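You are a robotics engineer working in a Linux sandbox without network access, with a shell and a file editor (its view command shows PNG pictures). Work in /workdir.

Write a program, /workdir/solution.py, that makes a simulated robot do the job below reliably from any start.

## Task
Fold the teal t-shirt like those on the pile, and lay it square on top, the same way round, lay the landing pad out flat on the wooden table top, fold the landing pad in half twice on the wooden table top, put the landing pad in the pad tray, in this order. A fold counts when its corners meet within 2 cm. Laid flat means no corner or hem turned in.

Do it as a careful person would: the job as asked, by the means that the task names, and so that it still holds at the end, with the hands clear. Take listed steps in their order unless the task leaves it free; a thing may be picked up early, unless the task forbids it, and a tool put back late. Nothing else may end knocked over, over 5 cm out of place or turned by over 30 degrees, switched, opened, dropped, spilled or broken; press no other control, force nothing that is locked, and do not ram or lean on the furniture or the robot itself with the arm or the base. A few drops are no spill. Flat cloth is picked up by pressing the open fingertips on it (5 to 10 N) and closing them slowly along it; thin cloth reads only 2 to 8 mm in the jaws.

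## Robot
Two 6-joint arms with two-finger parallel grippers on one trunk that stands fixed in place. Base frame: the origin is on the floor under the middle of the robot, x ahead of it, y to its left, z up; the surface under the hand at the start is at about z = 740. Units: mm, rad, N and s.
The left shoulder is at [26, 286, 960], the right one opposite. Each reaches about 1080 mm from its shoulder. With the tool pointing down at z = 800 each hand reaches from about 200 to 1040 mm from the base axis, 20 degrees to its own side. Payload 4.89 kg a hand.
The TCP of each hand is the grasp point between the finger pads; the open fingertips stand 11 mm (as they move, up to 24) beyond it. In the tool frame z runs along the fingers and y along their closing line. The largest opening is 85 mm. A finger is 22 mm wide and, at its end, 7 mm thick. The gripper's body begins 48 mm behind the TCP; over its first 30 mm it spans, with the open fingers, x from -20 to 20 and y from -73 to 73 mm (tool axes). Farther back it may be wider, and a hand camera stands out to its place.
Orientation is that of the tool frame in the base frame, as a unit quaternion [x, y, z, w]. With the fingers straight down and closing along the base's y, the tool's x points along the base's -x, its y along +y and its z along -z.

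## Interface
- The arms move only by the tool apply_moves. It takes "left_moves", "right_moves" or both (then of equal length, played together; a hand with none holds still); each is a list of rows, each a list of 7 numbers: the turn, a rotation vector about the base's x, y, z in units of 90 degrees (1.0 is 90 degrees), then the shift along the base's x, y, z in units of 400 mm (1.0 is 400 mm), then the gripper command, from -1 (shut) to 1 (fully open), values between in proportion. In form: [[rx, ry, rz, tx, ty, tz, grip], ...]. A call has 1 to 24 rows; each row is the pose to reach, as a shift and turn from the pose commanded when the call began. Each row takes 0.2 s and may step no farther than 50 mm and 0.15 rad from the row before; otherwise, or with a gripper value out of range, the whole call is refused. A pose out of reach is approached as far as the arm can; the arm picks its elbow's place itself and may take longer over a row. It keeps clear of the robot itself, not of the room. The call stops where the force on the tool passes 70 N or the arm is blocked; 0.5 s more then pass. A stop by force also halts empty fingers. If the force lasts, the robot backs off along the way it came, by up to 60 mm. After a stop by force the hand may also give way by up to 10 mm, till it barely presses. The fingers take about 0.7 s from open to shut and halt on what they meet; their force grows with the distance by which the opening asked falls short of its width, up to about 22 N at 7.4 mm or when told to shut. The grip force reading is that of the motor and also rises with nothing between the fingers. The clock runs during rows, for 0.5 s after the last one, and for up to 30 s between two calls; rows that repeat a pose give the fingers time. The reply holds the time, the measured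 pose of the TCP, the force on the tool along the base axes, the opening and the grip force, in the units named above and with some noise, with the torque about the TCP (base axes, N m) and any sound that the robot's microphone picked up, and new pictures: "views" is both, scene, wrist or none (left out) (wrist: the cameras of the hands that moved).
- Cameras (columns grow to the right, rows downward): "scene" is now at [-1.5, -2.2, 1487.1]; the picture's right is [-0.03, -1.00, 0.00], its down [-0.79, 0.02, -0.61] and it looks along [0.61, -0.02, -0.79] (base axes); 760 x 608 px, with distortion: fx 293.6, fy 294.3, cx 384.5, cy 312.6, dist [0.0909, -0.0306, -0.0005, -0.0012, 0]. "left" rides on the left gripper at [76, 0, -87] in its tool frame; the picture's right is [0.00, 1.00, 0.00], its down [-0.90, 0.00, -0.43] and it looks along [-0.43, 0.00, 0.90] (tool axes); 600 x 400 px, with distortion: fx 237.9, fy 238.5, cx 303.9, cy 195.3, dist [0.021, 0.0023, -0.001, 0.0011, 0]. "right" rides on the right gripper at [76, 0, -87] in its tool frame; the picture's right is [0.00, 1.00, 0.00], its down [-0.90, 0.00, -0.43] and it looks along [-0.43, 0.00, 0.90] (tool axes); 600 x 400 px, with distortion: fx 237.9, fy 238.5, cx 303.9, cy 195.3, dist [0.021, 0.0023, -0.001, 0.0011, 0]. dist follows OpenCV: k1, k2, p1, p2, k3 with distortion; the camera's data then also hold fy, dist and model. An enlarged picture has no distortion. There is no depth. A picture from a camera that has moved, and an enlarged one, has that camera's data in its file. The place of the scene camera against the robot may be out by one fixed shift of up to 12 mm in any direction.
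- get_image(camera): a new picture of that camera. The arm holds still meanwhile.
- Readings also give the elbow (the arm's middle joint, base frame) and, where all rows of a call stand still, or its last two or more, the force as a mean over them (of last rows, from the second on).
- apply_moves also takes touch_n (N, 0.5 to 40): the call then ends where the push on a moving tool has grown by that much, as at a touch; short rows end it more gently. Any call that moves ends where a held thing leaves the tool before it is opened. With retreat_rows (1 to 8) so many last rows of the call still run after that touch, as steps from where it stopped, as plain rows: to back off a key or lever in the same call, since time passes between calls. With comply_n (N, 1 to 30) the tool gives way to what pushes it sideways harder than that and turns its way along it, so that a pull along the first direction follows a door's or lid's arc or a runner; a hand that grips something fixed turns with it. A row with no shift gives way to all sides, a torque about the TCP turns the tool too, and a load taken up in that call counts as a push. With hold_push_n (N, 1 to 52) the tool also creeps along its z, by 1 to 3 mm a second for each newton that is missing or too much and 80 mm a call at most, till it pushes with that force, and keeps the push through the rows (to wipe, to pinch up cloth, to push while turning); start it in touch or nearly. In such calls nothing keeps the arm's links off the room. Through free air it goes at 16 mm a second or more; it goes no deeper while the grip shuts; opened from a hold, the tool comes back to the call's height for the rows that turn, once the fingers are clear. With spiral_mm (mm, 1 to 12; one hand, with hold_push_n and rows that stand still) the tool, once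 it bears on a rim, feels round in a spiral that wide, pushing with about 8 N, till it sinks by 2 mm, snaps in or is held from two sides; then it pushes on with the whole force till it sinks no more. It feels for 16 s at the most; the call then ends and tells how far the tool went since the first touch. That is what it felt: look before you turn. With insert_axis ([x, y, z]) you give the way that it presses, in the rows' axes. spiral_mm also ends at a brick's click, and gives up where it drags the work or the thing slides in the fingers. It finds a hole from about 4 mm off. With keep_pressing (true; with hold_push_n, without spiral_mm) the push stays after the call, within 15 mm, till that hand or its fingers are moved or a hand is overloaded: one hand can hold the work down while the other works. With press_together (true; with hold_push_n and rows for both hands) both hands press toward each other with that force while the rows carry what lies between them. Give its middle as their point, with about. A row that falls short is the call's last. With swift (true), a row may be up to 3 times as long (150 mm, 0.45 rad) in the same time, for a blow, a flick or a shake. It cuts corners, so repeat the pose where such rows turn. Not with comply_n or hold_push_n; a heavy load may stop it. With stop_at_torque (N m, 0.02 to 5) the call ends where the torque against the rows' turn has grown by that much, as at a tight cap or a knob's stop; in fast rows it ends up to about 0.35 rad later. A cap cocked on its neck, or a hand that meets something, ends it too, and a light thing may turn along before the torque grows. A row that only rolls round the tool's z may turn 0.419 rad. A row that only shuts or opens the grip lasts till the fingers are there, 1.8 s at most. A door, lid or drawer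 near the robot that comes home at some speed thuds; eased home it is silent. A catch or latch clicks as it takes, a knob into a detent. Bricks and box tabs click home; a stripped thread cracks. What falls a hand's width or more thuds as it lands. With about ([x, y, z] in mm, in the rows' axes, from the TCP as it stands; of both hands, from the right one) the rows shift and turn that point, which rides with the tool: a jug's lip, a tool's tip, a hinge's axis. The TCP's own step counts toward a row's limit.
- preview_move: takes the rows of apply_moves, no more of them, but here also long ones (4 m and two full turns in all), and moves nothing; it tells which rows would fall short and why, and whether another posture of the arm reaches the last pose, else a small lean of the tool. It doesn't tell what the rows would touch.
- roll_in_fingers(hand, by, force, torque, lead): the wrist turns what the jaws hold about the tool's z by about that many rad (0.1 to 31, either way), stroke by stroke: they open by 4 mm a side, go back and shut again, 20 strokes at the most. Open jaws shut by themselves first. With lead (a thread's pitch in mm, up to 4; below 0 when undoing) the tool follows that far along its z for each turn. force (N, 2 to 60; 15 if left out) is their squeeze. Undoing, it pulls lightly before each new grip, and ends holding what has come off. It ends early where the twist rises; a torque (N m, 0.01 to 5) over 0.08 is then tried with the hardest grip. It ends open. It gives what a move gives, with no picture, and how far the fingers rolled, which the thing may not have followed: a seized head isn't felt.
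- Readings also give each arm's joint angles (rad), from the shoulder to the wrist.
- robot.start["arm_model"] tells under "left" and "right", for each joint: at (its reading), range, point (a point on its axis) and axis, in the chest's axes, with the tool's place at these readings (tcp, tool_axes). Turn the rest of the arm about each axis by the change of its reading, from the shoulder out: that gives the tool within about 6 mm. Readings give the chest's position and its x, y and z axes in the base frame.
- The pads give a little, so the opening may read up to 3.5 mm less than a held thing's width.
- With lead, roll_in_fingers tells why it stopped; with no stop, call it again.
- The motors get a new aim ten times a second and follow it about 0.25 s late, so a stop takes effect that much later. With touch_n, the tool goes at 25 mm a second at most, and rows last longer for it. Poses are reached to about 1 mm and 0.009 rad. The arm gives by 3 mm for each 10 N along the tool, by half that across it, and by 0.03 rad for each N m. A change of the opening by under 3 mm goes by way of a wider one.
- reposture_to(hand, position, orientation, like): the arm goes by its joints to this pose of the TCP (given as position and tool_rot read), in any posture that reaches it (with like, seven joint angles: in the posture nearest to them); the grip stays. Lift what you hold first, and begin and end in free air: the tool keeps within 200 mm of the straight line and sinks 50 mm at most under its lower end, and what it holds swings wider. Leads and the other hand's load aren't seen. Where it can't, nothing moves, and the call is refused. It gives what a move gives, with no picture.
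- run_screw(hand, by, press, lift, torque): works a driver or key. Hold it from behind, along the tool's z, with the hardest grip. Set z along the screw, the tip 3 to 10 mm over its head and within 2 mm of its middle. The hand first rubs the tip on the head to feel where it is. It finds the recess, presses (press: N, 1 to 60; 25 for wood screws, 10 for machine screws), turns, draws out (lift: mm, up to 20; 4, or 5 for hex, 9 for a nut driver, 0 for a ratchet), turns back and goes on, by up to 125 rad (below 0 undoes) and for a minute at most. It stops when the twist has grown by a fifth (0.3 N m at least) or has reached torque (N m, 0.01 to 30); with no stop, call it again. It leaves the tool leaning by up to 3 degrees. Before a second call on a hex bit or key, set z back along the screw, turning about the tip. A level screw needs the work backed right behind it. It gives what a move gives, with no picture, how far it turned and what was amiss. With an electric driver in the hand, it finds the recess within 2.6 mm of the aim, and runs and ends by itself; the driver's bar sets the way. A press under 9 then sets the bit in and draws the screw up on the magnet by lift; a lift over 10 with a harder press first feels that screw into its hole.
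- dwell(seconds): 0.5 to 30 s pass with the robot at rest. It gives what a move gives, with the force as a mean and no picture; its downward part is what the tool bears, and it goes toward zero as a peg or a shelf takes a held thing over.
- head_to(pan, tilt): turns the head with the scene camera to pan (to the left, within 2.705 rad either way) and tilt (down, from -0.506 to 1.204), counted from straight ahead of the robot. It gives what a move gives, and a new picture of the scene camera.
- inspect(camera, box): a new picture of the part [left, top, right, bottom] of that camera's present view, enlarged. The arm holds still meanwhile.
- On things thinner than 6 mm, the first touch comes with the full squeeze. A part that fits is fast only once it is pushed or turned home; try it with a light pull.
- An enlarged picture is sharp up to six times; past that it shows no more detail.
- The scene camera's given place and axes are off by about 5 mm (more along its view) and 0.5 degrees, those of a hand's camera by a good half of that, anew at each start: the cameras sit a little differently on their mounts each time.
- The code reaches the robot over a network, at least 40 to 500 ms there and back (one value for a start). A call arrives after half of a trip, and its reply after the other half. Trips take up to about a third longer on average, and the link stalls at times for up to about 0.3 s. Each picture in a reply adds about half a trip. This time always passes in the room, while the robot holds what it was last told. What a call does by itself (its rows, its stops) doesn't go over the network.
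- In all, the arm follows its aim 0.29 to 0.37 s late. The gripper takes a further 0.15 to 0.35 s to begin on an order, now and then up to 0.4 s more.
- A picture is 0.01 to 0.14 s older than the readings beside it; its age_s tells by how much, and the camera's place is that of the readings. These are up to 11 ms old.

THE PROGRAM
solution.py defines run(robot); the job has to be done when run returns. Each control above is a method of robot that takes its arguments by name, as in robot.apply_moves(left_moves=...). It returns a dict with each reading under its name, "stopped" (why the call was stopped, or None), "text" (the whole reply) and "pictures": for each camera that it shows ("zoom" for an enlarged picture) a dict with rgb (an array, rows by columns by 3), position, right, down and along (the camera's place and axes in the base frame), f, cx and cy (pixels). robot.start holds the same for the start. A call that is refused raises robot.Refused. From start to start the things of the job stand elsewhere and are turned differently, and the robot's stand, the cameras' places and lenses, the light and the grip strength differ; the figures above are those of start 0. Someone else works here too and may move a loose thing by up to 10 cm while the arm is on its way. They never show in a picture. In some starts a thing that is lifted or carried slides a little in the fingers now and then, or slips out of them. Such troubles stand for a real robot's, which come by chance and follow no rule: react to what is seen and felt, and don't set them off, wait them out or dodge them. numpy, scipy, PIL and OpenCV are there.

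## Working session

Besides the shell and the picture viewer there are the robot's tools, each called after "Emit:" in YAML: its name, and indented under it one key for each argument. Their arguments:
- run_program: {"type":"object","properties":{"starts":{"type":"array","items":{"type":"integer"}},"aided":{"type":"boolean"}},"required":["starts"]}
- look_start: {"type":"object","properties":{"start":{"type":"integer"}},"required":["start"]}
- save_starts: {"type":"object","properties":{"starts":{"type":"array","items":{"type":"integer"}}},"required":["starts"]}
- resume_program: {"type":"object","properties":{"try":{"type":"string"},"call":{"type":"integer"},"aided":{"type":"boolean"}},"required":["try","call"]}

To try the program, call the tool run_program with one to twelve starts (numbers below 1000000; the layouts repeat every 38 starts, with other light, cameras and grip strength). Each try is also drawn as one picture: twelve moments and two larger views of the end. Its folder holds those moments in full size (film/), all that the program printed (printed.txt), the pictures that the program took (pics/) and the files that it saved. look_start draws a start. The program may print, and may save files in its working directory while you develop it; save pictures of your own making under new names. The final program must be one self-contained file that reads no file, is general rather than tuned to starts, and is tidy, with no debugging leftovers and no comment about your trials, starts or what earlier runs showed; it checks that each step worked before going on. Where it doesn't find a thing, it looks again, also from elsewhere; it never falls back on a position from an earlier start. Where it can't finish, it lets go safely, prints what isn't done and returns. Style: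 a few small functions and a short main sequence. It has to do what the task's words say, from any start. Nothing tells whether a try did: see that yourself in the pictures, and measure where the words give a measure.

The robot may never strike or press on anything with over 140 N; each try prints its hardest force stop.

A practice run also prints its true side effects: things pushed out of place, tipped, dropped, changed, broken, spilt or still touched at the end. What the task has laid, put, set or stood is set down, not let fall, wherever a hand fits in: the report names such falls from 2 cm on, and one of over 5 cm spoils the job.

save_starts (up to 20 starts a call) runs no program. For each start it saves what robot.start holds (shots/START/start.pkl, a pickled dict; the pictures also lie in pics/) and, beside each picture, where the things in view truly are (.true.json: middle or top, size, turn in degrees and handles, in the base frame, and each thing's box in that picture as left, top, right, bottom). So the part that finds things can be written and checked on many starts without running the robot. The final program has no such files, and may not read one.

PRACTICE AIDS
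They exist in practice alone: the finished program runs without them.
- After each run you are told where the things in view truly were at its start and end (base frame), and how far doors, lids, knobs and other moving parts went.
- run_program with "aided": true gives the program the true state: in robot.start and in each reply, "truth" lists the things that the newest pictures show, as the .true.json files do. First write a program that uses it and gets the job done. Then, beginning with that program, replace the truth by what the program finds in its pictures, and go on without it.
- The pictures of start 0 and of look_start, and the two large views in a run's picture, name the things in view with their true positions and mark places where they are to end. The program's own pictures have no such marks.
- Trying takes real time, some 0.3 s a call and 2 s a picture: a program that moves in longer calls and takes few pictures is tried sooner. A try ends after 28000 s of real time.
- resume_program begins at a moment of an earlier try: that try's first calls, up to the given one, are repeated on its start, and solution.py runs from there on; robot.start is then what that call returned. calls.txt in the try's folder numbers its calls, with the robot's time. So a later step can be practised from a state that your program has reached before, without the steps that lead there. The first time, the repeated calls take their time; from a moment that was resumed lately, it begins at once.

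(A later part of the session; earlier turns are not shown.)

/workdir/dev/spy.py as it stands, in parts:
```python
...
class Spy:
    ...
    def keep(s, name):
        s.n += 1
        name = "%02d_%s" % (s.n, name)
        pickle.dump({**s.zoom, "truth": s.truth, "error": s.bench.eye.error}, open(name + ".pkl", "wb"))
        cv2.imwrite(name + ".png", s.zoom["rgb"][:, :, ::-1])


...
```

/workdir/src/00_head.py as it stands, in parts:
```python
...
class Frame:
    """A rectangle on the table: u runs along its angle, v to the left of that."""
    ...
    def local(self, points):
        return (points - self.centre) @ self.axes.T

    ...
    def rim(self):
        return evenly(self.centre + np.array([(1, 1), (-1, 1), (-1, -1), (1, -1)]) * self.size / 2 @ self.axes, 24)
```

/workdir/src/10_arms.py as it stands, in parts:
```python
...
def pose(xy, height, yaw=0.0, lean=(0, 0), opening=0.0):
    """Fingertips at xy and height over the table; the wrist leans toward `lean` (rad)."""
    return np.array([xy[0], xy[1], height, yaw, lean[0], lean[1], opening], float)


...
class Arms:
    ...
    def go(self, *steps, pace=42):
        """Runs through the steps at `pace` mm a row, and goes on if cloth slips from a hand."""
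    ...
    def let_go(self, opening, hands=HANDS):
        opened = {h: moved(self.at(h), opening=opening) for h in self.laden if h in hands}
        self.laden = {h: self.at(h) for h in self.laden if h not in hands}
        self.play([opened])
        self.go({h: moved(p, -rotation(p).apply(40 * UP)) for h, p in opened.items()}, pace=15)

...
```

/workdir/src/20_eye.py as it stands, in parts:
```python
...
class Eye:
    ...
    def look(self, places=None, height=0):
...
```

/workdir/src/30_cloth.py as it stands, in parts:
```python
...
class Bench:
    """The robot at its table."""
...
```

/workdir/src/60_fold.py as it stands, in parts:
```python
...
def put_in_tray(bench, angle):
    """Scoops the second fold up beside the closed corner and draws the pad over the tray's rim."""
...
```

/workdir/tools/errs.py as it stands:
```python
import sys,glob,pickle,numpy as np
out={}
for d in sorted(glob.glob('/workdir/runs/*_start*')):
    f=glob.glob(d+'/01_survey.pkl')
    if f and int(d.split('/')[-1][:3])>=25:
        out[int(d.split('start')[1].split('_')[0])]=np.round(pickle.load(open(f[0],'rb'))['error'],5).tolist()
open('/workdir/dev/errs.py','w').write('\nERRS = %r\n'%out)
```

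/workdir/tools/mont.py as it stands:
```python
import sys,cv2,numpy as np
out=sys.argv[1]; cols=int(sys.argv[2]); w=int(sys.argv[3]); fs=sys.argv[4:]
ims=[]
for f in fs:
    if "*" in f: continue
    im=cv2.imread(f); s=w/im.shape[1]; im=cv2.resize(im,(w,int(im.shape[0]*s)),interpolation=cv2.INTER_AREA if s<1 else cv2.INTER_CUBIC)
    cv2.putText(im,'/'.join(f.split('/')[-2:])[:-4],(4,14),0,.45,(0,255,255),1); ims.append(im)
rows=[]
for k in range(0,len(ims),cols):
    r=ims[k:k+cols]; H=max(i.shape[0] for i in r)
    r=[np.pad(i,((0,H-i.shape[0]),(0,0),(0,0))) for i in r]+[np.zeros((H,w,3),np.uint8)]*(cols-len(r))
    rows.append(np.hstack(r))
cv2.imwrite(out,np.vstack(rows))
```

View /workdir/runs/082_start195/film.png

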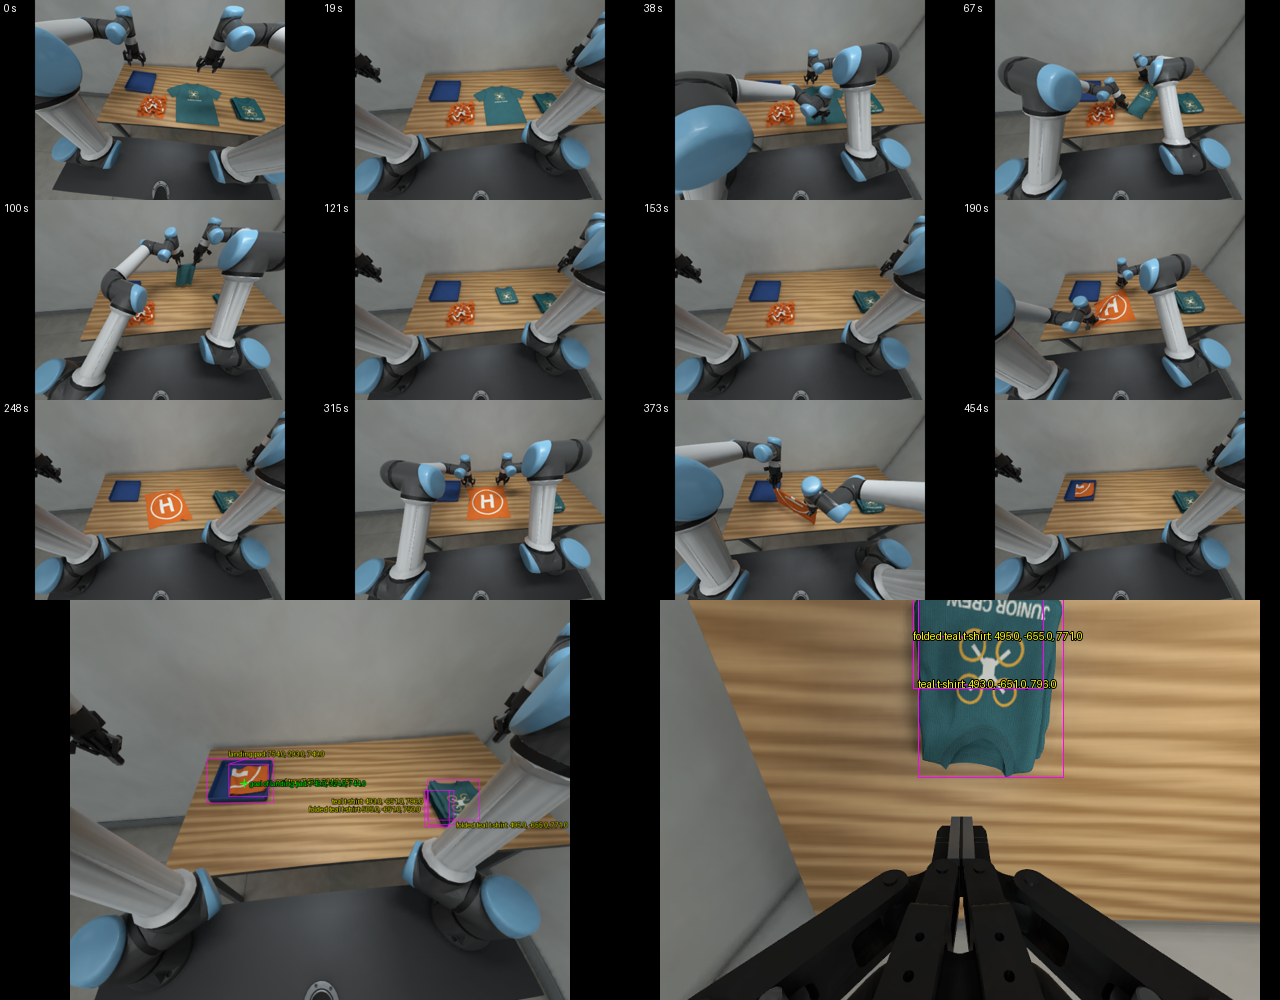

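```bash
cd /workdir; ls runs/082_start195 runs/082_start195/pics | tail -40; tail -22 runs/082_start195/calls.txt | cut -c1-260; cat dev/spy.py
```

```text
194_zoom.json
194_zoom.png
195_zoom.json
195_zoom.png
196_zoom.json
196_zoom.png
197_zoom.json
197_zoom.png
201_zoom.json
201_zoom.png
214_zoom.json
214_zoom.png
219_zoom.json
219_zoom.png
224_zoom.json
224_zoom.png
225_zoom.json
225_zoom.png
226_zoom.json
226_zoom.png
227_zoom.json
227_zoom.png
228_zoom.json
228_zoom.png
229_zoom.json
229_zoom.png
232_zoom.json
232_zoom.png
237_zoom.json
237_zoom.png
243_zoom.json
243_zoom.png
244_zoom.json
244_zoom.png
245_zoom.json
245_zoom.png
246_zoom.json
246_zoom.png
248_zoom.json
248_zoom.png
190 410.4 s inspect
191 411.1 s inspect
192 411.9 s inspect
193 412.6 s inspect
194 418.0 s apply_moves
195 418.5 s inspect
196 420.5 s apply_moves
197 423.1 s apply_moves
198 424.8 s apply_moves
199 429.2 s apply_moves
200 429.6 s inspect
201 435.4 s apply_moves
202 438.0 s apply_moves
203 439.7 s apply_moves
204 443.1 s apply_moves
205 443.5 s inspect
206 444.3 s inspect
207 445.1 s inspect
208 445.7 s inspect
209 449.5 s apply_moves
210 449.9 s inspect
211 453.7 s apply_moves


import pickle, time, sys, os, re, traceback
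T0 = time.time(); BUDGET = 9999
STD = ("time_s", "left_", "right_", "chest", "head", "left joints", "right joints", "stops so far")
np.set_printoptions(suppress=True, precision=2, linewidth=200)
I = lambda v: str(np.round(v).astype(int).tolist()).replace(" ", "")
_m = re.search(r"start(\d+)", os.getcwd()); K = int(_m.group(1)) if _m else 0


class Spy:
    def __init__(s, robot):
        s.r = robot; s.start = robot.start; s.Refused = robot.Refused; s.truth = {}; s.n = 0; s.calls = 0; s.last = robot.start; s.zoom = None
        sys.stdout = open("log.txt", "w", buffering=1)
        s.note(robot.start)

    def note(s, r):
        t = r.get("truth") or []
        for o in t if isinstance(t, list) else t.get("things", []):
            if o["name"].startswith("folded") and o["centre"][2] < 760: continue
            s.truth.setdefault(o["name"], {}).update(o)
            old = s.truth.get("_" + o["name"])
            if "corners" in o and (old is None or np.abs(np.array(old) - o["own_corners"]).max() > 2):
                s.truth["_" + o["name"]] = o["own_corners"]
                print("    TRUE", o["name"][:4], str([o["own_corners"], o.get("neck"), o["top_z"], o["lies_open"]]).replace(".0,", ",").replace(".0]", "]").replace(" ", ""))

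    def __getattr__(s, name):
        def call(**kw):
            if s.last["time_s"] - s.start["time_s"] > BUDGET: raise TimeoutError("budget")
            r = getattr(s.r, name)(**kw)
            s.calls += 1
            if name == "apply_moves":
                s.last = r
                for l in r["text"].split("\n"):
                    if not l.startswith(STD): print("   ! call", s.calls, l[:200])
                s.say("   hold" if "hold_push_n" in kw else "      ")
            s.zoom = r.get("pictures", {}).get("zoom", s.zoom)
            s.note(r)
            return r
        return call

    def say(s, tag=""):
        L = s.last
        print(tag, "#%d t=%.0f w=%.0f" % (s.calls, L["time_s"], time.time() - T0), *["%s %s F%s o%.1f g%.0f" % (h[0], I(L[h + "_position"]), I(L[h + "_wrist_force"]), L[h + "_opening"], L[h + "_grip_force"]) for h in HANDS])

    def keep(s, name):
        s.n += 1
        name = "%02d_%s" % (s.n, name)
        pickle.dump({**s.zoom, "truth": s.truth, "error": s.bench.eye.error}, open(name + ".pkl", "wb"))
        cv2.imwrite(name + ".png", s.zoom["rgb"][:, :, ::-1])


FITS = []
_fitted = Frame.fitted.__func__
def _fit(cls, outline, near):
    FITS.append(_fitted(cls, outline, near)); return FITS[-1]
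Frame.fitted = classmethod(_fit)


def spread(c3):
    d = np.linalg.norm(c3[:, None] - c3, axis=2)
    return d.max() if d.max() < 250 else np.sort(d)[:, 1].max()


def watched(step):
    def inner(bench, *a, **k):
        s = bench.arms.robot; s.bench = bench; name = step.__name__; verdict = "ok"; out = None
        print("BEGIN", name, "#%d" % s.calls)
        try:
            out = step(bench, *a, **k)
            return out
        except Exception as e:
            verdict = "FAIL " + str(e); raise
        finally:
            if name in ("draw_out", "shake_out", "hang_out", "free_hem") and verdict == "ok": Frame.fitted(bench.find("pad", 2), 0)
            if name == "fold_once" and verdict == "ok": bench.eye.look(out.rim()); FITS.append(out.turned(1))
            s.keep(name)
            f = FITS[-1] if FITS else Frame((0, 0), 0); t = ""
            shirt = name in SHIRT_STEPS
            o = s.truth.get("teal t-shirt" if shirt else "landing pad")
            if name == "fold_again" and out: f = out
            if name == "even_corners": f = a[0]
            if name == "corner_spread" and out is not None: t = "apart %.0f " % out
            if o and name != "survey":
                c3 = np.array(o["own_corners"]); c = f.local(c3[:, :2])
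                if shirt: t = "corners %s neck %s" % (I(c), I(f.local(o["neck"][:2])))
                elif name in ("lay_flat", "free_hem", "draw_out", "hang_out", "shake_out"): t = "sides " + I(np.linalg.norm(c - np.roll(c, 1, 0), axis=1)) + " diag " + I(np.linalg.norm(c[:2] - c[2:], axis=1)) + " turn %.1f" % heading((c3[3] - c3[0])[:2])
                elif name == "fold_once": t = "pairs %s %s max %.0f" % (I((c[0] - c[1]) * (1, -1)), I((c[2] - c[3]) * (1, -1)), spread(c3))
                elif name == "corner_stack": t += "true %s z %s max %.0f" % (I(c[[1, 2, 3, 0]]), I(c3[[1, 2, 3, 0], 2] - 740), spread(c3))
                elif name == "take_doubled": t = "centres top %.1f bottom %.1f" % (c[:2, 0].mean(), c[2:, 0].mean())
                else: t += "up %s max %.0f" % (I((c[[0, 3, 2]] - c[1]) * (1, -1)), spread(c3))
                t += " top %d open %.2f" % (o["top_z"] - 740, o["lies_open"])
            if o and name in ("survey", "stack"): t += " pile " + I(f.local(s.truth["folded teal t-shirt"]["centre"][:2]))
            print("STEP", name, "t=%.0f" % s.last["time_s"], I(f.centre), "%.2f" % f.angle, "size", I(f.size), t, verdict)
    inner.__name__ = step.__name__
    return inner


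SHIRT_STEPS = ("survey", "fold_sides", "fold_across", "stack")
for _n in SHIRT_STEPS + ("hang_out", "free_hem", "draw_out", "shake_out", "lay_flat", "fold_once", "fold_again", "corner_spread", "put_in_tray"): globals()[_n] = watched(globals()[_n])
_run = run
def run(robot):
    try: _run(Spy(robot))
    except Exception: print("Gave up", traceback.format_exc()[-400:].replace("\n", "|"))

_lag = lag
def lag(bench, laid):
    x = _lag(bench, laid); s = bench.arms.robot; s.keep("lag"); o = s.truth.get("landing pad"); t = ""
    if o: c = laid.turned(1).local(np.array(o["own_corners"])[:, :2]); t = I((c[[3, 2]] - c[0]) * (1, -1))
    print("STEP lag %.0f" % x, t)
    return x
```

```bash
cd /workdir; tail -22 runs/082_start195/log.txt | cut -c1-260; cd runs/082_start195/pics; python3 ../../../tools/mont.py /workdir/my/m.png 3 520 227_zoom.png 228_zoom.png 229_zoom.png 232_zoom.png 237_zoom.png 244_zoom.png; cd /workdir; grep -h "STEP put_in_tray" runs/082_*/log.txt runs/081_*/log.txt runs/080_*/log.txt| cut -c1-140
```

```text
       #186 t=407 w=1280 l [558,540,1056] F[0,0,1] o0.0 g17 r [561,-680,1064] F[0,0,1] o0.0 g17
       #187 t=408 w=1281 l [560,580,1066] F[-1,-1,0] o0.0 g17 r [560,-680,1064] F[0,-1,-1] o0.0 g16
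STEP fold_again t=408 [490,-175] 0.82 size [197,197] up [[-12,-9],[-4,-14],[-11,-12]] max 16 top 22 open 0.28 ok
BEGIN put_in_tray #189
       #194 t=418 w=1296 l [592,-146,837] F[0,0,0] o56.4 g0 r [559,-680,1064] F[0,0,-1] o0.0 g17
       #196 t=420 w=1302 l [594,-146,766] F[0,0,0] o56.4 g0 r [559,-680,1064] F[0,-1,0] o0.0 g17
   hold #197 t=423 w=1312 l [577,-165,767] F[2,2,8] o14.8 g21 r [559,-680,1064] F[0,0,0] o0.0 g17
       #198 t=425 w=1316 l [577,-165,767] F[1,3,6] o14.8 g21 r [559,-680,1064] F[1,0,0] o0.0 g17
       #199 t=429 w=1338 l [677,66,819] F[0,0,0] o5.4 g14 r [559,-680,1064] F[-1,0,0] o0.0 g17
    TRUE land [[[544,-69,743],[551,-57,741],[543,-70,744],[539,-61,743]],None,823,0.23]
       #201 t=435 w=1372 l [795,359,778] F[0,-1,7] o6.6 g17 r [559,-680,1064] F[1,1,0] o0.0 g17
    TRUE land [[[683,200,775],[681,200,760],[679,201,775],[676,202,772]],None,784,0.24]
       #202 t=438 w=1382 l [795,360,779] F[1,0,0] o29.8 g0 r [559,-680,1064] F[1,1,0] o0.0 g17
    TRUE land [[[684,200,773],[682,200,757],[680,201,773],[677,202,770]],None,780,0.25]
       #203 t=440 w=1388 l [794,359,816] F[0,1,0] o29.8 g0 r [559,-680,1064] F[0,-1,1] o0.0 g17
       #204 t=443 w=1393 l [561,579,1065] F[1,0,-1] o0.2 g17 r [560,-680,1064] F[0,-1,0] o0.0 g16
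STEP put_in_tray t=443 [741,281] 1.48 size [270,283] up [[0,2],[3,-5],[1,-2]] max 16 top 33 open 0.26 ok
BEGIN corner_spread #206
       #209 t=450 w=1403 l [701,234,844] F[0,0,0] o60.5 g0 r [559,-680,1064] F[0,0,0] o0.0 g18
       #211 t=454 w=1407 l [563,581,1064] F[0,1,0] o0.0 g16 r [561,-680,1064] F[0,-1,1] o0.0 g18
STEP corner_spread t=454 [741,281] 1.48 size [270,283] apart 5 up [[0,2],[3,-5],[1,-2]] max 16 top 33 open 0.26 ok
The job is done.
STEP put_in_tray t=326 [912,340] 1.73 size [269,298] up [[-3,-7],[1,-2],[2,0]] max 9 top 29 open 0.27 ok
STEP put_in_tray t=305 [670,369] 1.60 size [270,280] up [[-9,-2],[6,-8],[8,-4]] max 17 top 28 open 0.27 ok
STEP put_in_tray t=276 [875,257] 1.59 size [269,287] up [[-13,1],[-2,4],[1,7]] max 16 top 27 open 0.27 ok
STEP put_in_tray t=443 [741,281] 1.48 size [270,283] up [[0,2],[3,-5],[1,-2]] max 16 top 33 open 0.26 ok
STEP put_in_tray t=307 [783,398] 1.68 size [267,292] up [[-10,-3],[2,-2],[2,-3]] max 12 top 29 open 0.27 ok
STEP put_in_tray t=313 [869,405] 1.81 size [268,298] up [[-11,-1],[0,-5],[1,-5]] max 13 top 28 open 0.27 ok
STEP put_in_tray t=436 [708,390] 1.71 size [268,291] up [[-6,-5],[-4,-2],[-2,-1]] max 8 top 30 open 0.26 ok
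STEP put_in_tray t=413 [645,514] 1.63 size [274,282] up [[-16,3],[-3,3],[-1,6]] max 17 top 27 open 0.27 ok
STEP put_in_tray t=317 [847,175] 0.54 size [287,269] up [[-16,5],[-5,3],[-2,2]] max 16 top 27 open 0.27 ok
STEP put_in_tray t=403 [839,364] 0.90 size [284,272] up [[-15,3],[-2,-2],[-2,-1]] max 15 top 27 open 0.27 ok
STEP put_in_tray t=379 [842,433] 1.61 size [271,290] up [[-6,-5],[-3,-7],[-4,-3]] max 8 top 29 open 0.26 ok
STEP put_in_tray t=337 [942,230] 1.66 size [269,292] up [[-14,2],[7,6],[1,4]] max 21 top 30 open 0.27 ok
STEP put_in_tray t=178 [847,175] 0.54 size [287,269] up [[-13,-4],[-9,3],[-9,6]] max 13 top 42 open 0.27 ok
STEP put_in_tray t=188 [941,229] 0.09 size [291,268] up [[-13,3],[0,7],[2,5]] max 15 top 42 open 0.26 ok
STEP put_in_tray t=187 [847,174] 0.54 size [287,270] up [[-11,-2],[-7,12],[-3,10]] max 14 top 28 open 0.27 ok
STEP put_in_tray t=177 [914,332] 0.16 size [291,265] up [[-10,-1],[-3,15],[8,19]] max 27 top 45 open 0.27 ok
STEP put_in_tray t=201 [875,257] 0.02 size [286,269] up [[-15,-4],[-41,20],[-40,20]] max 46 top 27 open 0.29 ok
STEP put_in_tray t=228 [791,400] 0.11 size [286,269] up [[-15,1],[-2,4],[-1,5]] max 15 top 31 open 0.26 ok
STEP put_in_tray t=201 [897,451] -0.07 size [293,274] up [[-12,-3],[-3,8],[3,12]] max 21 top 27 open 0.27 ok
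STEP put_in_tray t=377 [668,370] 0.03 size [282,270] up [[-17,3],[2,7],[3,10]] max 21 top 28 open 0.26 ok
STEP put_in_tray t=374 [740,281] 1.48 size [270,284] up [[-13,-6],[5,-5],[7,-4]] max 20 top 29 open 0.27 ok
STEP put_in_tray t=326 [812,493] 0.45 size [294,267] up [[-10,-4],[-4,3],[1,4]] max 13 top 29 open 0.28 ok
STEP put_in_tray t=316 [858,337] 1.22 size [278,284] up [[-6,-6],[1,-3],[0,1]] max 10 top 30 open 0.27 ok
STEP put_in_tray t=459 [742,492] -0.07 size [279,273] up [[-12,0],[7,1],[3,7]] max 19 top 30 open 0.27 ok
STEP put_in_tray t=442 [769,272] 0.67 size [284,269] up [[-14,4],[-2,5],[-3,7]] max 15 top 31 open 0.27 ok
STEP put_in_tray t=370 [708,390] 0.14 size [288,268] up [[-15,2],[-2,5],[3,10]] max 20 top 28 open 0.27 ok
STEP put_in_tray t=290 [847,174] 0.54 size [286,270] up [[-15,-15],[26,-24],[6,-16]] max 42 top 39 open 0.26 ok
STEP put_in_tray t=489 [797,251] 1.21 size [274,278] up [[-13,-3],[6,-2],[2,2]] max 18 top 30 open 0.27 ok
STEP put_in_tray t=305 [882,308] 1.46 size [270,283] up [[-4,-5],[1,2],[0,3]] max 9 top 30 open 0.26 ok
```

View /workdir/my/m.png

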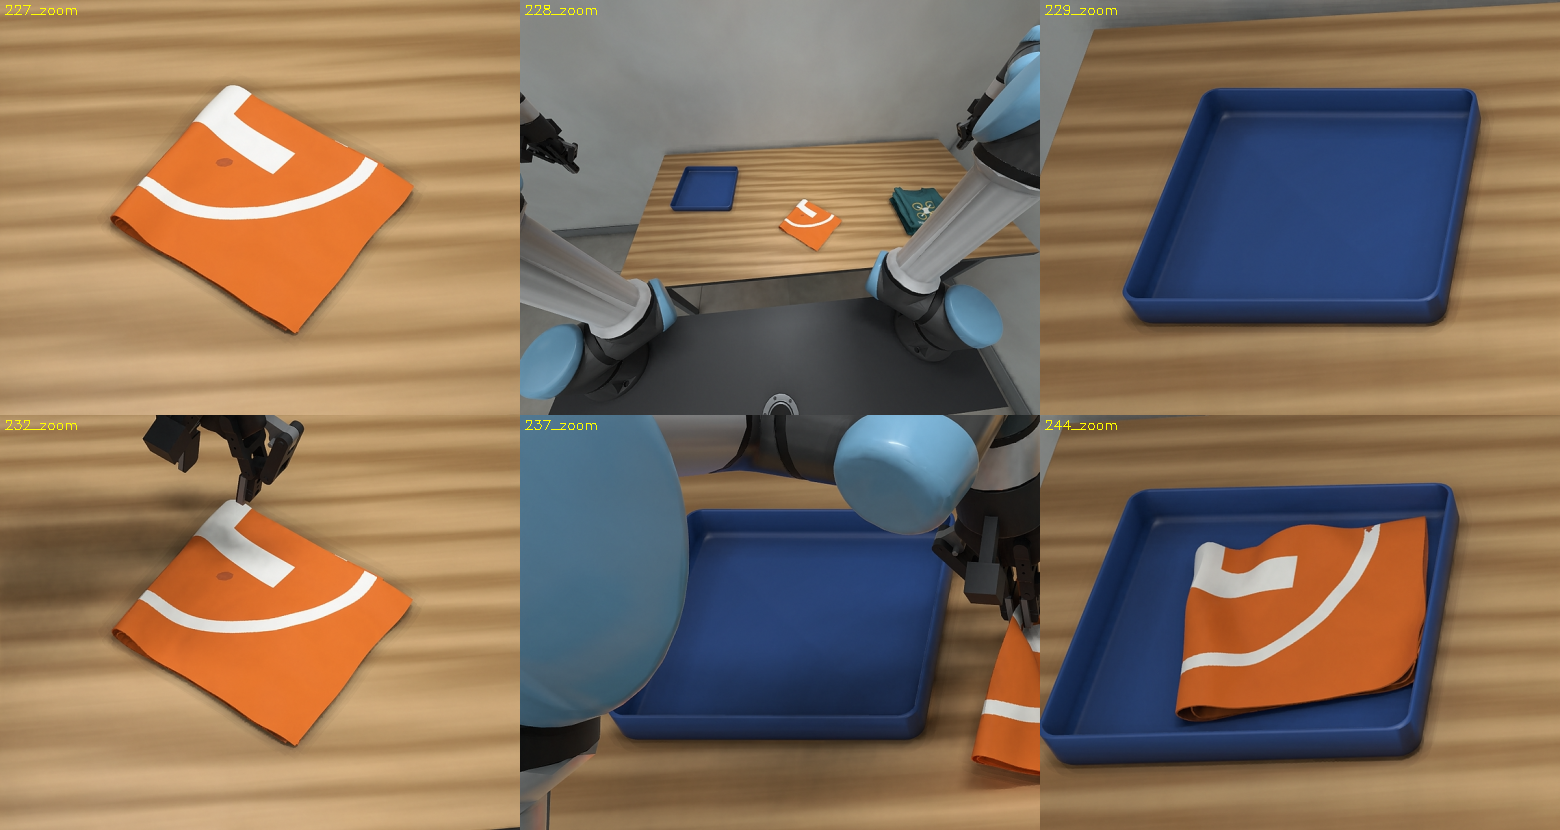

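```bash
cd /workdir; cat tools/pb.sh tools/build.sh; cat dev/real.py; python3 -c "
import pickle,glob
f=sorted(glob.glob('runs/082_start195/*put_in_tray.pkl'))[0]; d=pickle.load(open(f,'rb')); print(d['error'].tolist()); print(d['truth']['pad tray'])"; nproc
```

```text
#!/bin/sh
cd /workdir && tools/build.sh dev/spy.py dev/padonly.py dev/errs.py dev/real.py "$@"; date
#!/bin/sh
cd /workdir && cat src/*.py "$@" > solution.py && python3 -m py_compile solution.py && wc -l solution.py

def quick_survey(bench):
    s = bench.arms.robot; s.bench = bench
    if K in ERRS: bench.eye.error = np.array(ERRS[K])
    else: bench.eye.calibrate()
    bench.arms.park(); bench.eye.turn(0)
    bench.table = hull(np.vstack(bench.eye.look().outlines(["wood"], 0)))
    bench.seen["pile"] = Frame(np.add(s.truth["wooden table top"]["top"][:2], (-160, -405)), 0, (229, 189)).rim()

def run(robot):
    bench = Bench(Spy(robot))
    try:
        quick_survey(bench); dump(bench); trial(bench)
    except Exception as e:
        print("Gave up", traceback.format_exc()[-600:] if not isinstance(e, (Failed, TimeoutError)) else e)

def trial(bench):
    pad = attempt(1, fold_pad, bench, iter([True]))
    tray = attempt(2, put_in_tray, bench, pad)
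    corner_spread(bench, tray.angle + 2.5 * QUARTER)

def m(bench, f, tag, pic=False):
    view = bench.eye.look(Frame(f.at(80, 80), f.angle, (260, 260)).rim(), 10)
    if pic: bench.arms.robot.keep(tag)
    c = true_corners(bench); l = f.local(c[:, :2]); top = bench.arms.robot.truth["landing pad"]["top_z"] - 740
    print("STEP m", tag, I(l[[2, 3, 0]] - l[1]), "%.0f" % spread(c), "z%d" % top)
    return view, l
[-5.590900611034471, -2.739549309503533, 0.24176446151505432, -0.00020214674322697356, -0.0011280618066997709, 0.004941105980705475]
{'name': 'pad tray', 'top': [749.0, 324.0, 744.0], 'size': [265.0, 265.0, 35.0], 'yaw': 86.0, 'centre': [749.0, 324.0, 757.0], 'tilt': 0, 'foot_top_z': [740.0, 775.0]}
2
```

```bash
cd /workdir; cp -r src old/src082; cat > dev/t.py <<'EOF'
BUDGET = 200
def tow(self, hand, pack, goal, onto, way):
    held = self.arms.at(hand); s = self.arms.robot
    def at(frame, u, v, height):
        return {hand: pose(frame.at(*pack.local(held[:2]) + (u, v)), height, held[3] + frame.angle - pack.angle)}
    u, v, height = way[0]
    run_up = np.clip(goal.local(pack.centre)[0] + 60, -310, 1.55 * u)
    self.arms.go(at(pack, 3, 0, held[2] + 45), at(goal, run_up, v * run_up / u, height), pace=18)
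    w = np.array(way, float)
    for uu in (-200, -169, -135, -100, -67, -33, 0):
        self.arms.go(at(goal, uu, v * uu / u, np.interp(uu, w[:, 0], w[:, 2])), pace=16)
        self.eye.look(Frame(goal.at(-180, 60), goal.angle, (330, 300)).rim(), 20); s.keep("tow")
        print("STEP tow", uu, s.truth["pad tray"]["centre"], s.truth["pad tray"]["yaw"], s.truth["landing pad"]["own_corners"])
    self.arms.let_go(30)
Bench.tow = tow
def run(robot):
    bench = Bench(Spy(robot)); bench.arms.robot.bench = bench
    bench.eye.error = np.array([-5.590900611034471, -2.739549309503533, 0.24176446151505432, -0.00020214674322697356, -0.0011280618066997709, 0.004941105980705475])
    try: put_in_tray(bench, 0.82)
    except Exception: print("Gave up", traceback.format_exc()[-600:])
EOF
tools/build.sh dev/spy.py dev/t.py
```

```text
1105 solution.py
```

Emit:
resume_program:
  try: "082_start195"
  call: 187
  aided: true

```text
start 195: the program ran to its end; ended at 458 s after 30 calls; force stops 0; side effects: none; picture: runs/083_start195/film.png
truly, at the start (base frame, mm): teal t-shirt middle [556.0, -250.0, 742.0], its own corners (two of the hem, then the upper outer ends) [[325.0, -83.0, 742.0], [325.0, -416.0, 742.0], [671.0, -502.0, 743.0], [671.0, 2.0, 743.0]], the middle of its top edge [759.0, -250.0, 742.0], 100% lying open; landing pad middle [453.0, 119.0, 755.0], its own corners [[346.0, 233.0, 754.0], [343.0, 23.0, 741.0], [559.0, 27.0, 741.0], [557.0, 218.0, 741.0]], 35% lying open; wooden table top top [655.0, -250.0, 740.0], turned -90.0 degrees; pad tray top [736.0, 277.0, 744.0], turned 84.0 degrees; pad tray middle [736.0, 277.0, 757.0], turned 84.0 degrees
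truly, at the end (base frame, mm): teal t-shirt middle [493.0, -651.0, 796.0], its own corners (two of the hem, then the upper outer ends) [[598.0, -617.0, 784.0], [560.0, -694.0, 789.0], [537.0, -645.0, 786.0], [529.0, -712.0, 805.0]], the middle of its top edge [603.0, -658.0, 783.0], 27% lying open; landing pad middle [754.0, 294.0, 748.0], its own corners [[684.0, 186.0, 747.0], [681.0, 198.0, 745.0], [678.0, 195.0, 749.0], [676.0, 195.0, 747.0]], 26% lying open; wooden table top top [655.0, -250.0, 740.0], turned -90.0 degrees; pad tray top [736.0, 278.0, 744.0], turned 85.0 degrees; folded teal t-shirt middle [495.0, -655.0, 771.0], turned -89.0 degrees; folded teal t-shirt middle [505.0, -651.0, 750.0], turned -91.0 degrees
```

```bash
cd /workdir; d=$(ls -d runs/083_*); grep -E "STEP|Gave" $d/log.txt | cut -c1-220; python3 tools/mont.py my/m.png 4 440 $d/0*_tow.png $d/*put_in_tray.png
```

```text
STEP tow -200 [736.0, 278.0, 757.0] 85.0 [[605.0, 15.0, 743.0], [610.0, 28.0, 741.0], [604.0, 17.0, 744.0], [599.0, 23.0, 743.0]]
STEP tow -169 [736.0, 278.0, 757.0] 85.0 [[631.0, 37.0, 743.0], [635.0, 51.0, 741.0], [629.0, 40.0, 744.0], [625.0, 44.0, 743.0]]
STEP tow -135 [736.0, 278.0, 757.0] 85.0 [[642.0, 74.0, 742.0], [645.0, 86.0, 741.0], [639.0, 78.0, 744.0], [636.0, 82.0, 743.0]]
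STEP tow -100 [736.0, 278.0, 757.0] 85.0 [[656.0, 168.0, 806.0], [652.0, 155.0, 794.0], [653.0, 187.0, 805.0], [649.0, 168.0, 806.0]]
STEP tow -67 [736.0, 278.0, 757.0] 85.0 [[659.0, 156.0, 782.0], [658.0, 157.0, 768.0], [655.0, 156.0, 786.0], [653.0, 157.0, 780.0]]
STEP tow -33 [736.0, 278.0, 757.0] 85.0 [[673.0, 158.0, 747.0], [670.0, 169.0, 745.0], [668.0, 164.0, 749.0], [665.0, 166.0, 747.0]]
STEP tow 0 [736.0, 278.0, 757.0] 85.0 [[684.0, 186.0, 747.0], [682.0, 197.0, 745.0], [679.0, 194.0, 749.0], [677.0, 194.0, 747.0]]
STEP put_in_tray t=456 [741,281] 1.48 size [270,283] up [[-12,4],[-3,-5],[-3,-3]] max 13 top 28 open 0.26 ok
```

View /workdir/my/m.png

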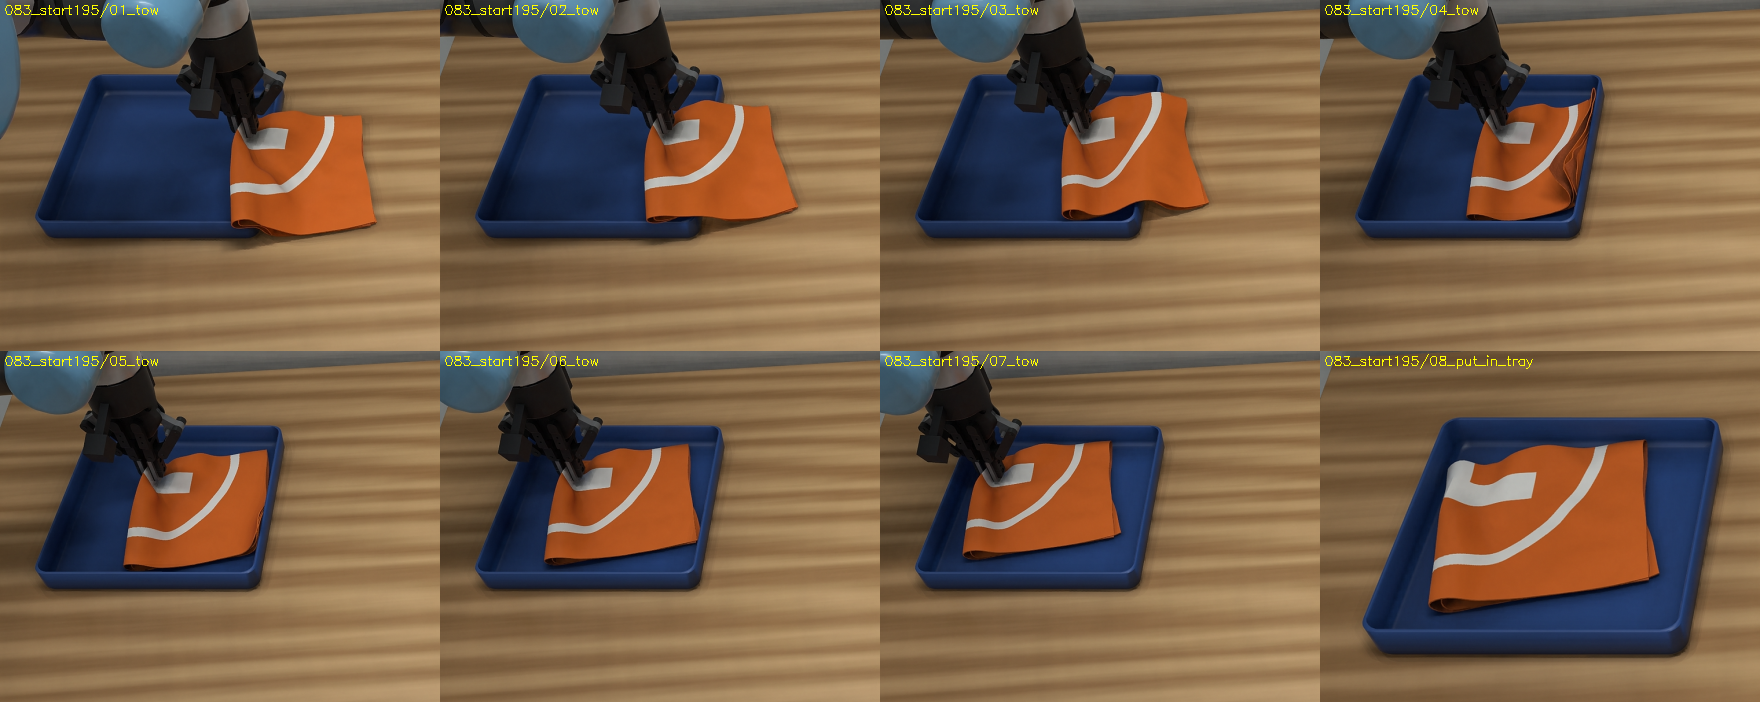

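```bash
cd /workdir; cat > dev/t0.py <<'EOF'
BUDGET = 200
def run(robot):
    bench = Bench(Spy(robot)); bench.arms.robot.bench = bench
    bench.eye.error = np.array([-5.590900611034471, -2.739549309503533, 0.24176446151505432, -0.00020214674322697356, -0.0011280618066997709, 0.004941105980705475])
    try: put_in_tray(bench, 0.82)
    except Exception: print("Gave up", traceback.format_exc()[-600:])
EOF
tools/build.sh dev/spy.py dev/t0.py
```

```text
1091 solution.py
```

Emit:
resume_program:
  try: "082_start195"
  call: 187
  aided: true

```text
start 195: the program ran to its end; ended at 445 s after 18 calls; force stops 0; side effects: none; picture: runs/084_start195/film.png
truly, at the start (base frame, mm): teal t-shirt middle [556.0, -250.0, 742.0], its own corners (two of the hem, then the upper outer ends) [[325.0, -83.0, 742.0], [325.0, -416.0, 742.0], [671.0, -502.0, 743.0], [671.0, 2.0, 743.0]], the middle of its top edge [759.0, -250.0, 742.0], 100% lying open; landing pad middle [453.0, 119.0, 755.0], its own corners [[346.0, 233.0, 754.0], [343.0, 23.0, 741.0], [559.0, 27.0, 741.0], [557.0, 218.0, 741.0]], 35% lying open; wooden table top top [655.0, -250.0, 740.0], turned -90.0 degrees; pad tray top [736.0, 277.0, 744.0], turned 84.0 degrees; pad tray middle [736.0, 277.0, 757.0], turned 84.0 degrees
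truly, at the end (base frame, mm): teal t-shirt middle [493.0, -651.0, 796.0], its own corners (two of the hem, then the upper outer ends) [[598.0, -617.0, 784.0], [560.0, -694.0, 789.0], [537.0, -645.0, 786.0], [529.0, -712.0, 805.0]], the middle of its top edge [603.0, -658.0, 783.0], 27% lying open; landing pad middle [751.0, 294.0, 750.0], its own corners [[677.0, 209.0, 780.0], [676.0, 210.0, 764.0], [673.0, 211.0, 779.0], [671.0, 211.0, 777.0]], 25% lying open; wooden table top top [655.0, -250.0, 740.0], turned -90.0 degrees; pad tray top [751.0, 334.0, 744.0], turned 87.0 degrees; folded teal t-shirt middle [495.0, -655.0, 771.0], turned -89.0 degrees; folded teal t-shirt middle [505.0, -651.0, 750.0], turned -91.0 degrees; pad tray middle [751.0, 334.0, 757.0], turned 87.0 degrees
```

```bash
cd /workdir; echo "INTO_TRAY = [(-169, 10, TRAY_RIM + 27), (-67, 4, TRAY_RIM + 8), (0, 0, 12)]" > dev/t1.py; tools/build.sh dev/spy.py dev/t.py dev/t1.py
```

```text
1106 solution.py
```

Emit:
resume_program:
  try: "082_start195"
  call: 187
  aided: true

```text
start 195: the program ran to its end; ended at 458 s after 30 calls; force stops 0; side effects: none; picture: runs/085_start195/film.png
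truly, at the start (base frame, mm): teal t-shirt middle [556.0, -250.0, 742.0], its own corners (two of the hem, then the upper outer ends) [[325.0, -83.0, 742.0], [325.0, -416.0, 742.0], [671.0, -502.0, 743.0], [671.0, 2.0, 743.0]], the middle of its top edge [759.0, -250.0, 742.0], 100% lying open; landing pad middle [453.0, 119.0, 755.0], its own corners [[346.0, 233.0, 754.0], [343.0, 23.0, 741.0], [559.0, 27.0, 741.0], [557.0, 218.0, 741.0]], 35% lying open; wooden table top top [655.0, -250.0, 740.0], turned -90.0 degrees; pad tray top [736.0, 277.0, 744.0], turned 84.0 degrees; pad tray middle [736.0, 277.0, 757.0], turned 84.0 degrees
truly, at the end (base frame, mm): teal t-shirt middle [493.0, -651.0, 796.0], its own corners (two of the hem, then the upper outer ends) [[598.0, -617.0, 784.0], [560.0, -694.0, 789.0], [537.0, -645.0, 786.0], [529.0, -712.0, 805.0]], the middle of its top edge [603.0, -658.0, 783.0], 27% lying open; landing pad middle [756.0, 295.0, 749.0], its own corners [[687.0, 187.0, 747.0], [684.0, 198.0, 745.0], [681.0, 195.0, 748.0], [678.0, 196.0, 747.0]], 26% lying open; wooden table top top [655.0, -250.0, 740.0], turned -90.0 degrees; pad tray top [736.0, 277.0, 744.0], turned 85.0 degrees; folded teal t-shirt middle [495.0, -655.0, 771.0], turned -89.0 degrees; folded teal t-shirt middle [505.0, -651.0, 750.0], turned -91.0 degrees
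```

```bash
cd /workdir; grep -E "STEP|Gave" runs/084_*/log.txt; d=$(ls -d runs/085_*); grep -E "STEP|Gave" $d/log.txt | cut -c1-220; python3 tools/mont.py my/m.png 4 440 $d/0*_tow.png $d/*put_in_tray.png
```

```text
STEP put_in_tray t=444 [741,281] 1.48 size [270,283] up [[-1,1],[1,-5],[1,-3]] max 16 top 40 open 0.25 ok
STEP tow -200 [736.0, 277.0, 757.0] 85.0 [[637.0, 7.0, 743.0], [642.0, 20.0, 741.0], [636.0, 8.0, 744.0], [631.0, 14.0, 743.0]]
STEP tow -169 [736.0, 277.0, 757.0] 85.0 [[659.0, 31.0, 743.0], [663.0, 45.0, 741.0], [657.0, 34.0, 744.0], [653.0, 38.0, 743.0]]
STEP tow -135 [736.0, 277.0, 757.0] 85.0 [[665.0, 69.0, 742.0], [670.0, 83.0, 741.0], [663.0, 73.0, 744.0], [660.0, 77.0, 743.0]]
STEP tow -100 [736.0, 277.0, 757.0] 85.0 [[677.0, 162.0, 808.0], [673.0, 152.0, 794.0], [674.0, 166.0, 813.0], [671.0, 165.0, 808.0]]
STEP tow -67 [736.0, 277.0, 757.0] 85.0 [[677.0, 153.0, 782.0], [674.0, 155.0, 767.0], [674.0, 153.0, 787.0], [670.0, 155.0, 781.0]]
STEP tow -33 [736.0, 277.0, 757.0] 85.0 [[681.0, 157.0, 747.0], [678.0, 168.0, 745.0], [676.0, 163.0, 748.0], [674.0, 164.0, 747.0]]
STEP tow 0 [736.0, 277.0, 757.0] 85.0 [[687.0, 185.0, 747.0], [684.0, 196.0, 745.0], [682.0, 192.0, 748.0], [680.0, 193.0, 747.0]]
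STEP put_in_tray t=456 [741,281] 1.48 size [270,283] up [[-11,4],[-3,-6],[-3,-3]] max 13 top 29 open 0.26 ok
```

View /workdir/my/m.png

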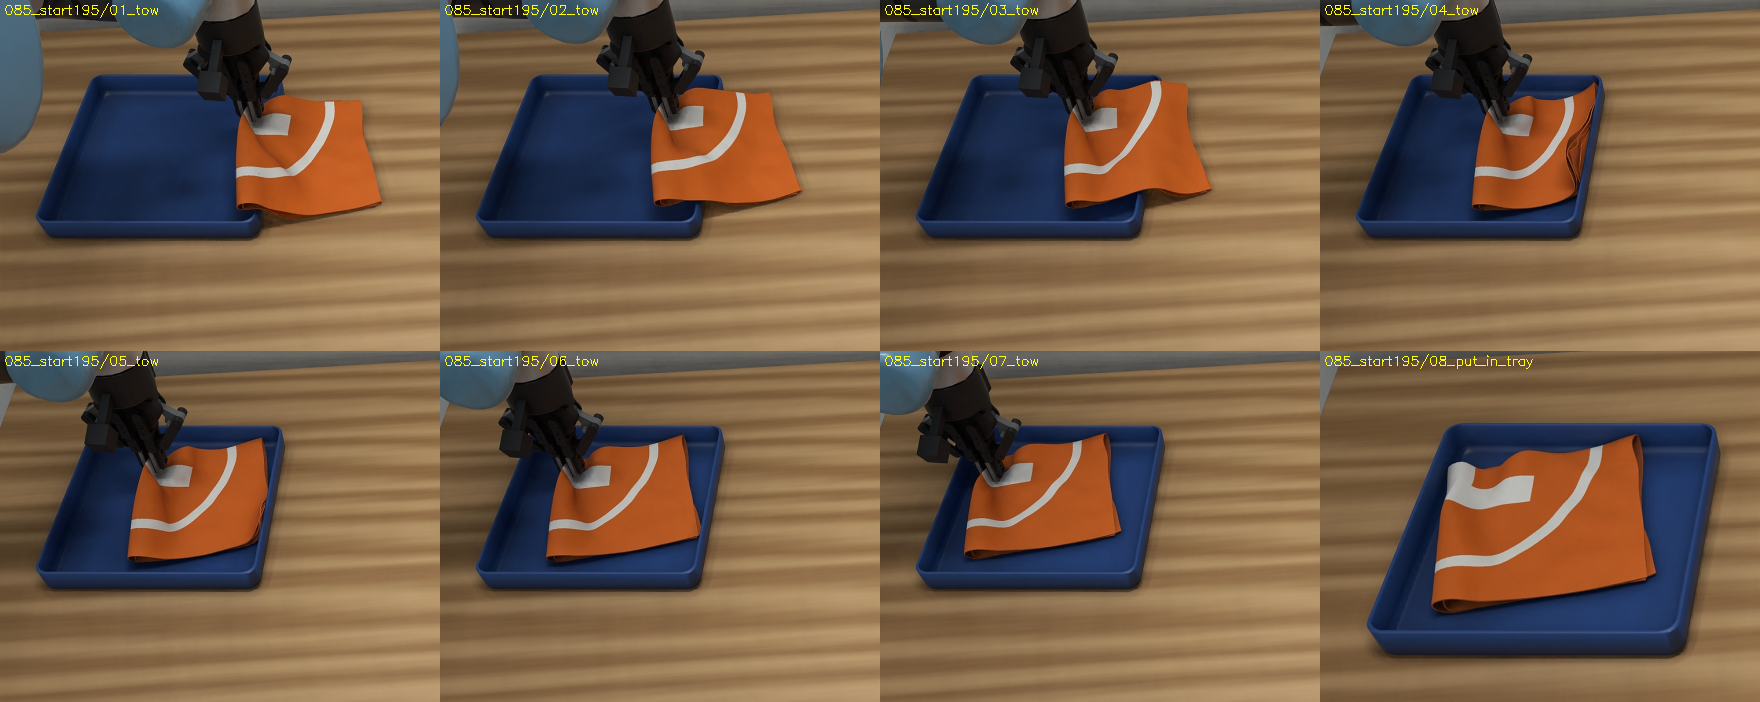

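```bash
cd /workdir; echo "INTO_TRAY = [(-169, 16, TRAY_RIM + 27), (-67, 11, TRAY_RIM + 8), (0, 0, 12)]" > dev/t1.py; tools/build.sh dev/spy.py dev/t0.py dev/t1.py
```

```text
1092 solution.py
```

Emit:
resume_program:
  try: "082_start195"
  call: 187
  aided: true

```text
start 195: the program ran to its end; ended at 445 s after 18 calls; force stops 0; side effects: none; picture: runs/086_start195/film.png
truly, at the start (base frame, mm): teal t-shirt middle [556.0, -250.0, 742.0], its own corners (two of the hem, then the upper outer ends) [[325.0, -83.0, 742.0], [325.0, -416.0, 742.0], [671.0, -502.0, 743.0], [671.0, 2.0, 743.0]], the middle of its top edge [759.0, -250.0, 742.0], 100% lying open; landing pad middle [453.0, 119.0, 755.0], its own corners [[346.0, 233.0, 754.0], [343.0, 23.0, 741.0], [559.0, 27.0, 741.0], [557.0, 218.0, 741.0]], 35% lying open; wooden table top top [655.0, -250.0, 740.0], turned -90.0 degrees; pad tray top [736.0, 277.0, 744.0], turned 84.0 degrees; pad tray middle [736.0, 277.0, 757.0], turned 84.0 degrees
truly, at the end (base frame, mm): teal t-shirt middle [493.0, -651.0, 796.0], its own corners (two of the hem, then the upper outer ends) [[598.0, -617.0, 784.0], [560.0, -694.0, 789.0], [537.0, -645.0, 786.0], [529.0, -712.0, 805.0]], the middle of its top edge [603.0, -658.0, 783.0], 27% lying open; landing pad middle [752.0, 292.0, 749.0], its own corners [[682.0, 184.0, 747.0], [679.0, 196.0, 745.0], [676.0, 193.0, 749.0], [675.0, 192.0, 747.0]], 26% lying open; wooden table top top [655.0, -250.0, 740.0], turned -90.0 degrees; pad tray top [736.0, 277.0, 744.0], turned 85.0 degrees; folded teal t-shirt middle [495.0, -655.0, 771.0], turned -89.0 degrees; folded teal t-shirt middle [505.0, -651.0, 750.0], turned -91.0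 degrees
```

```bash
cd /workdir; grep -E "STEP|Gave" runs/086_*/log.txt; python3 tools/mont.py my/m.png 5 380 runs/086_*/*put_in_tray.png runs/082_*/*put_in_tray.png runs/084_*/*put_in_tray.png
```

```text
STEP put_in_tray t=444 [741,281] 1.48 size [270,283] up [[-12,4],[-4,-4],[-3,-3]] max 13 top 29 open 0.26 ok
```

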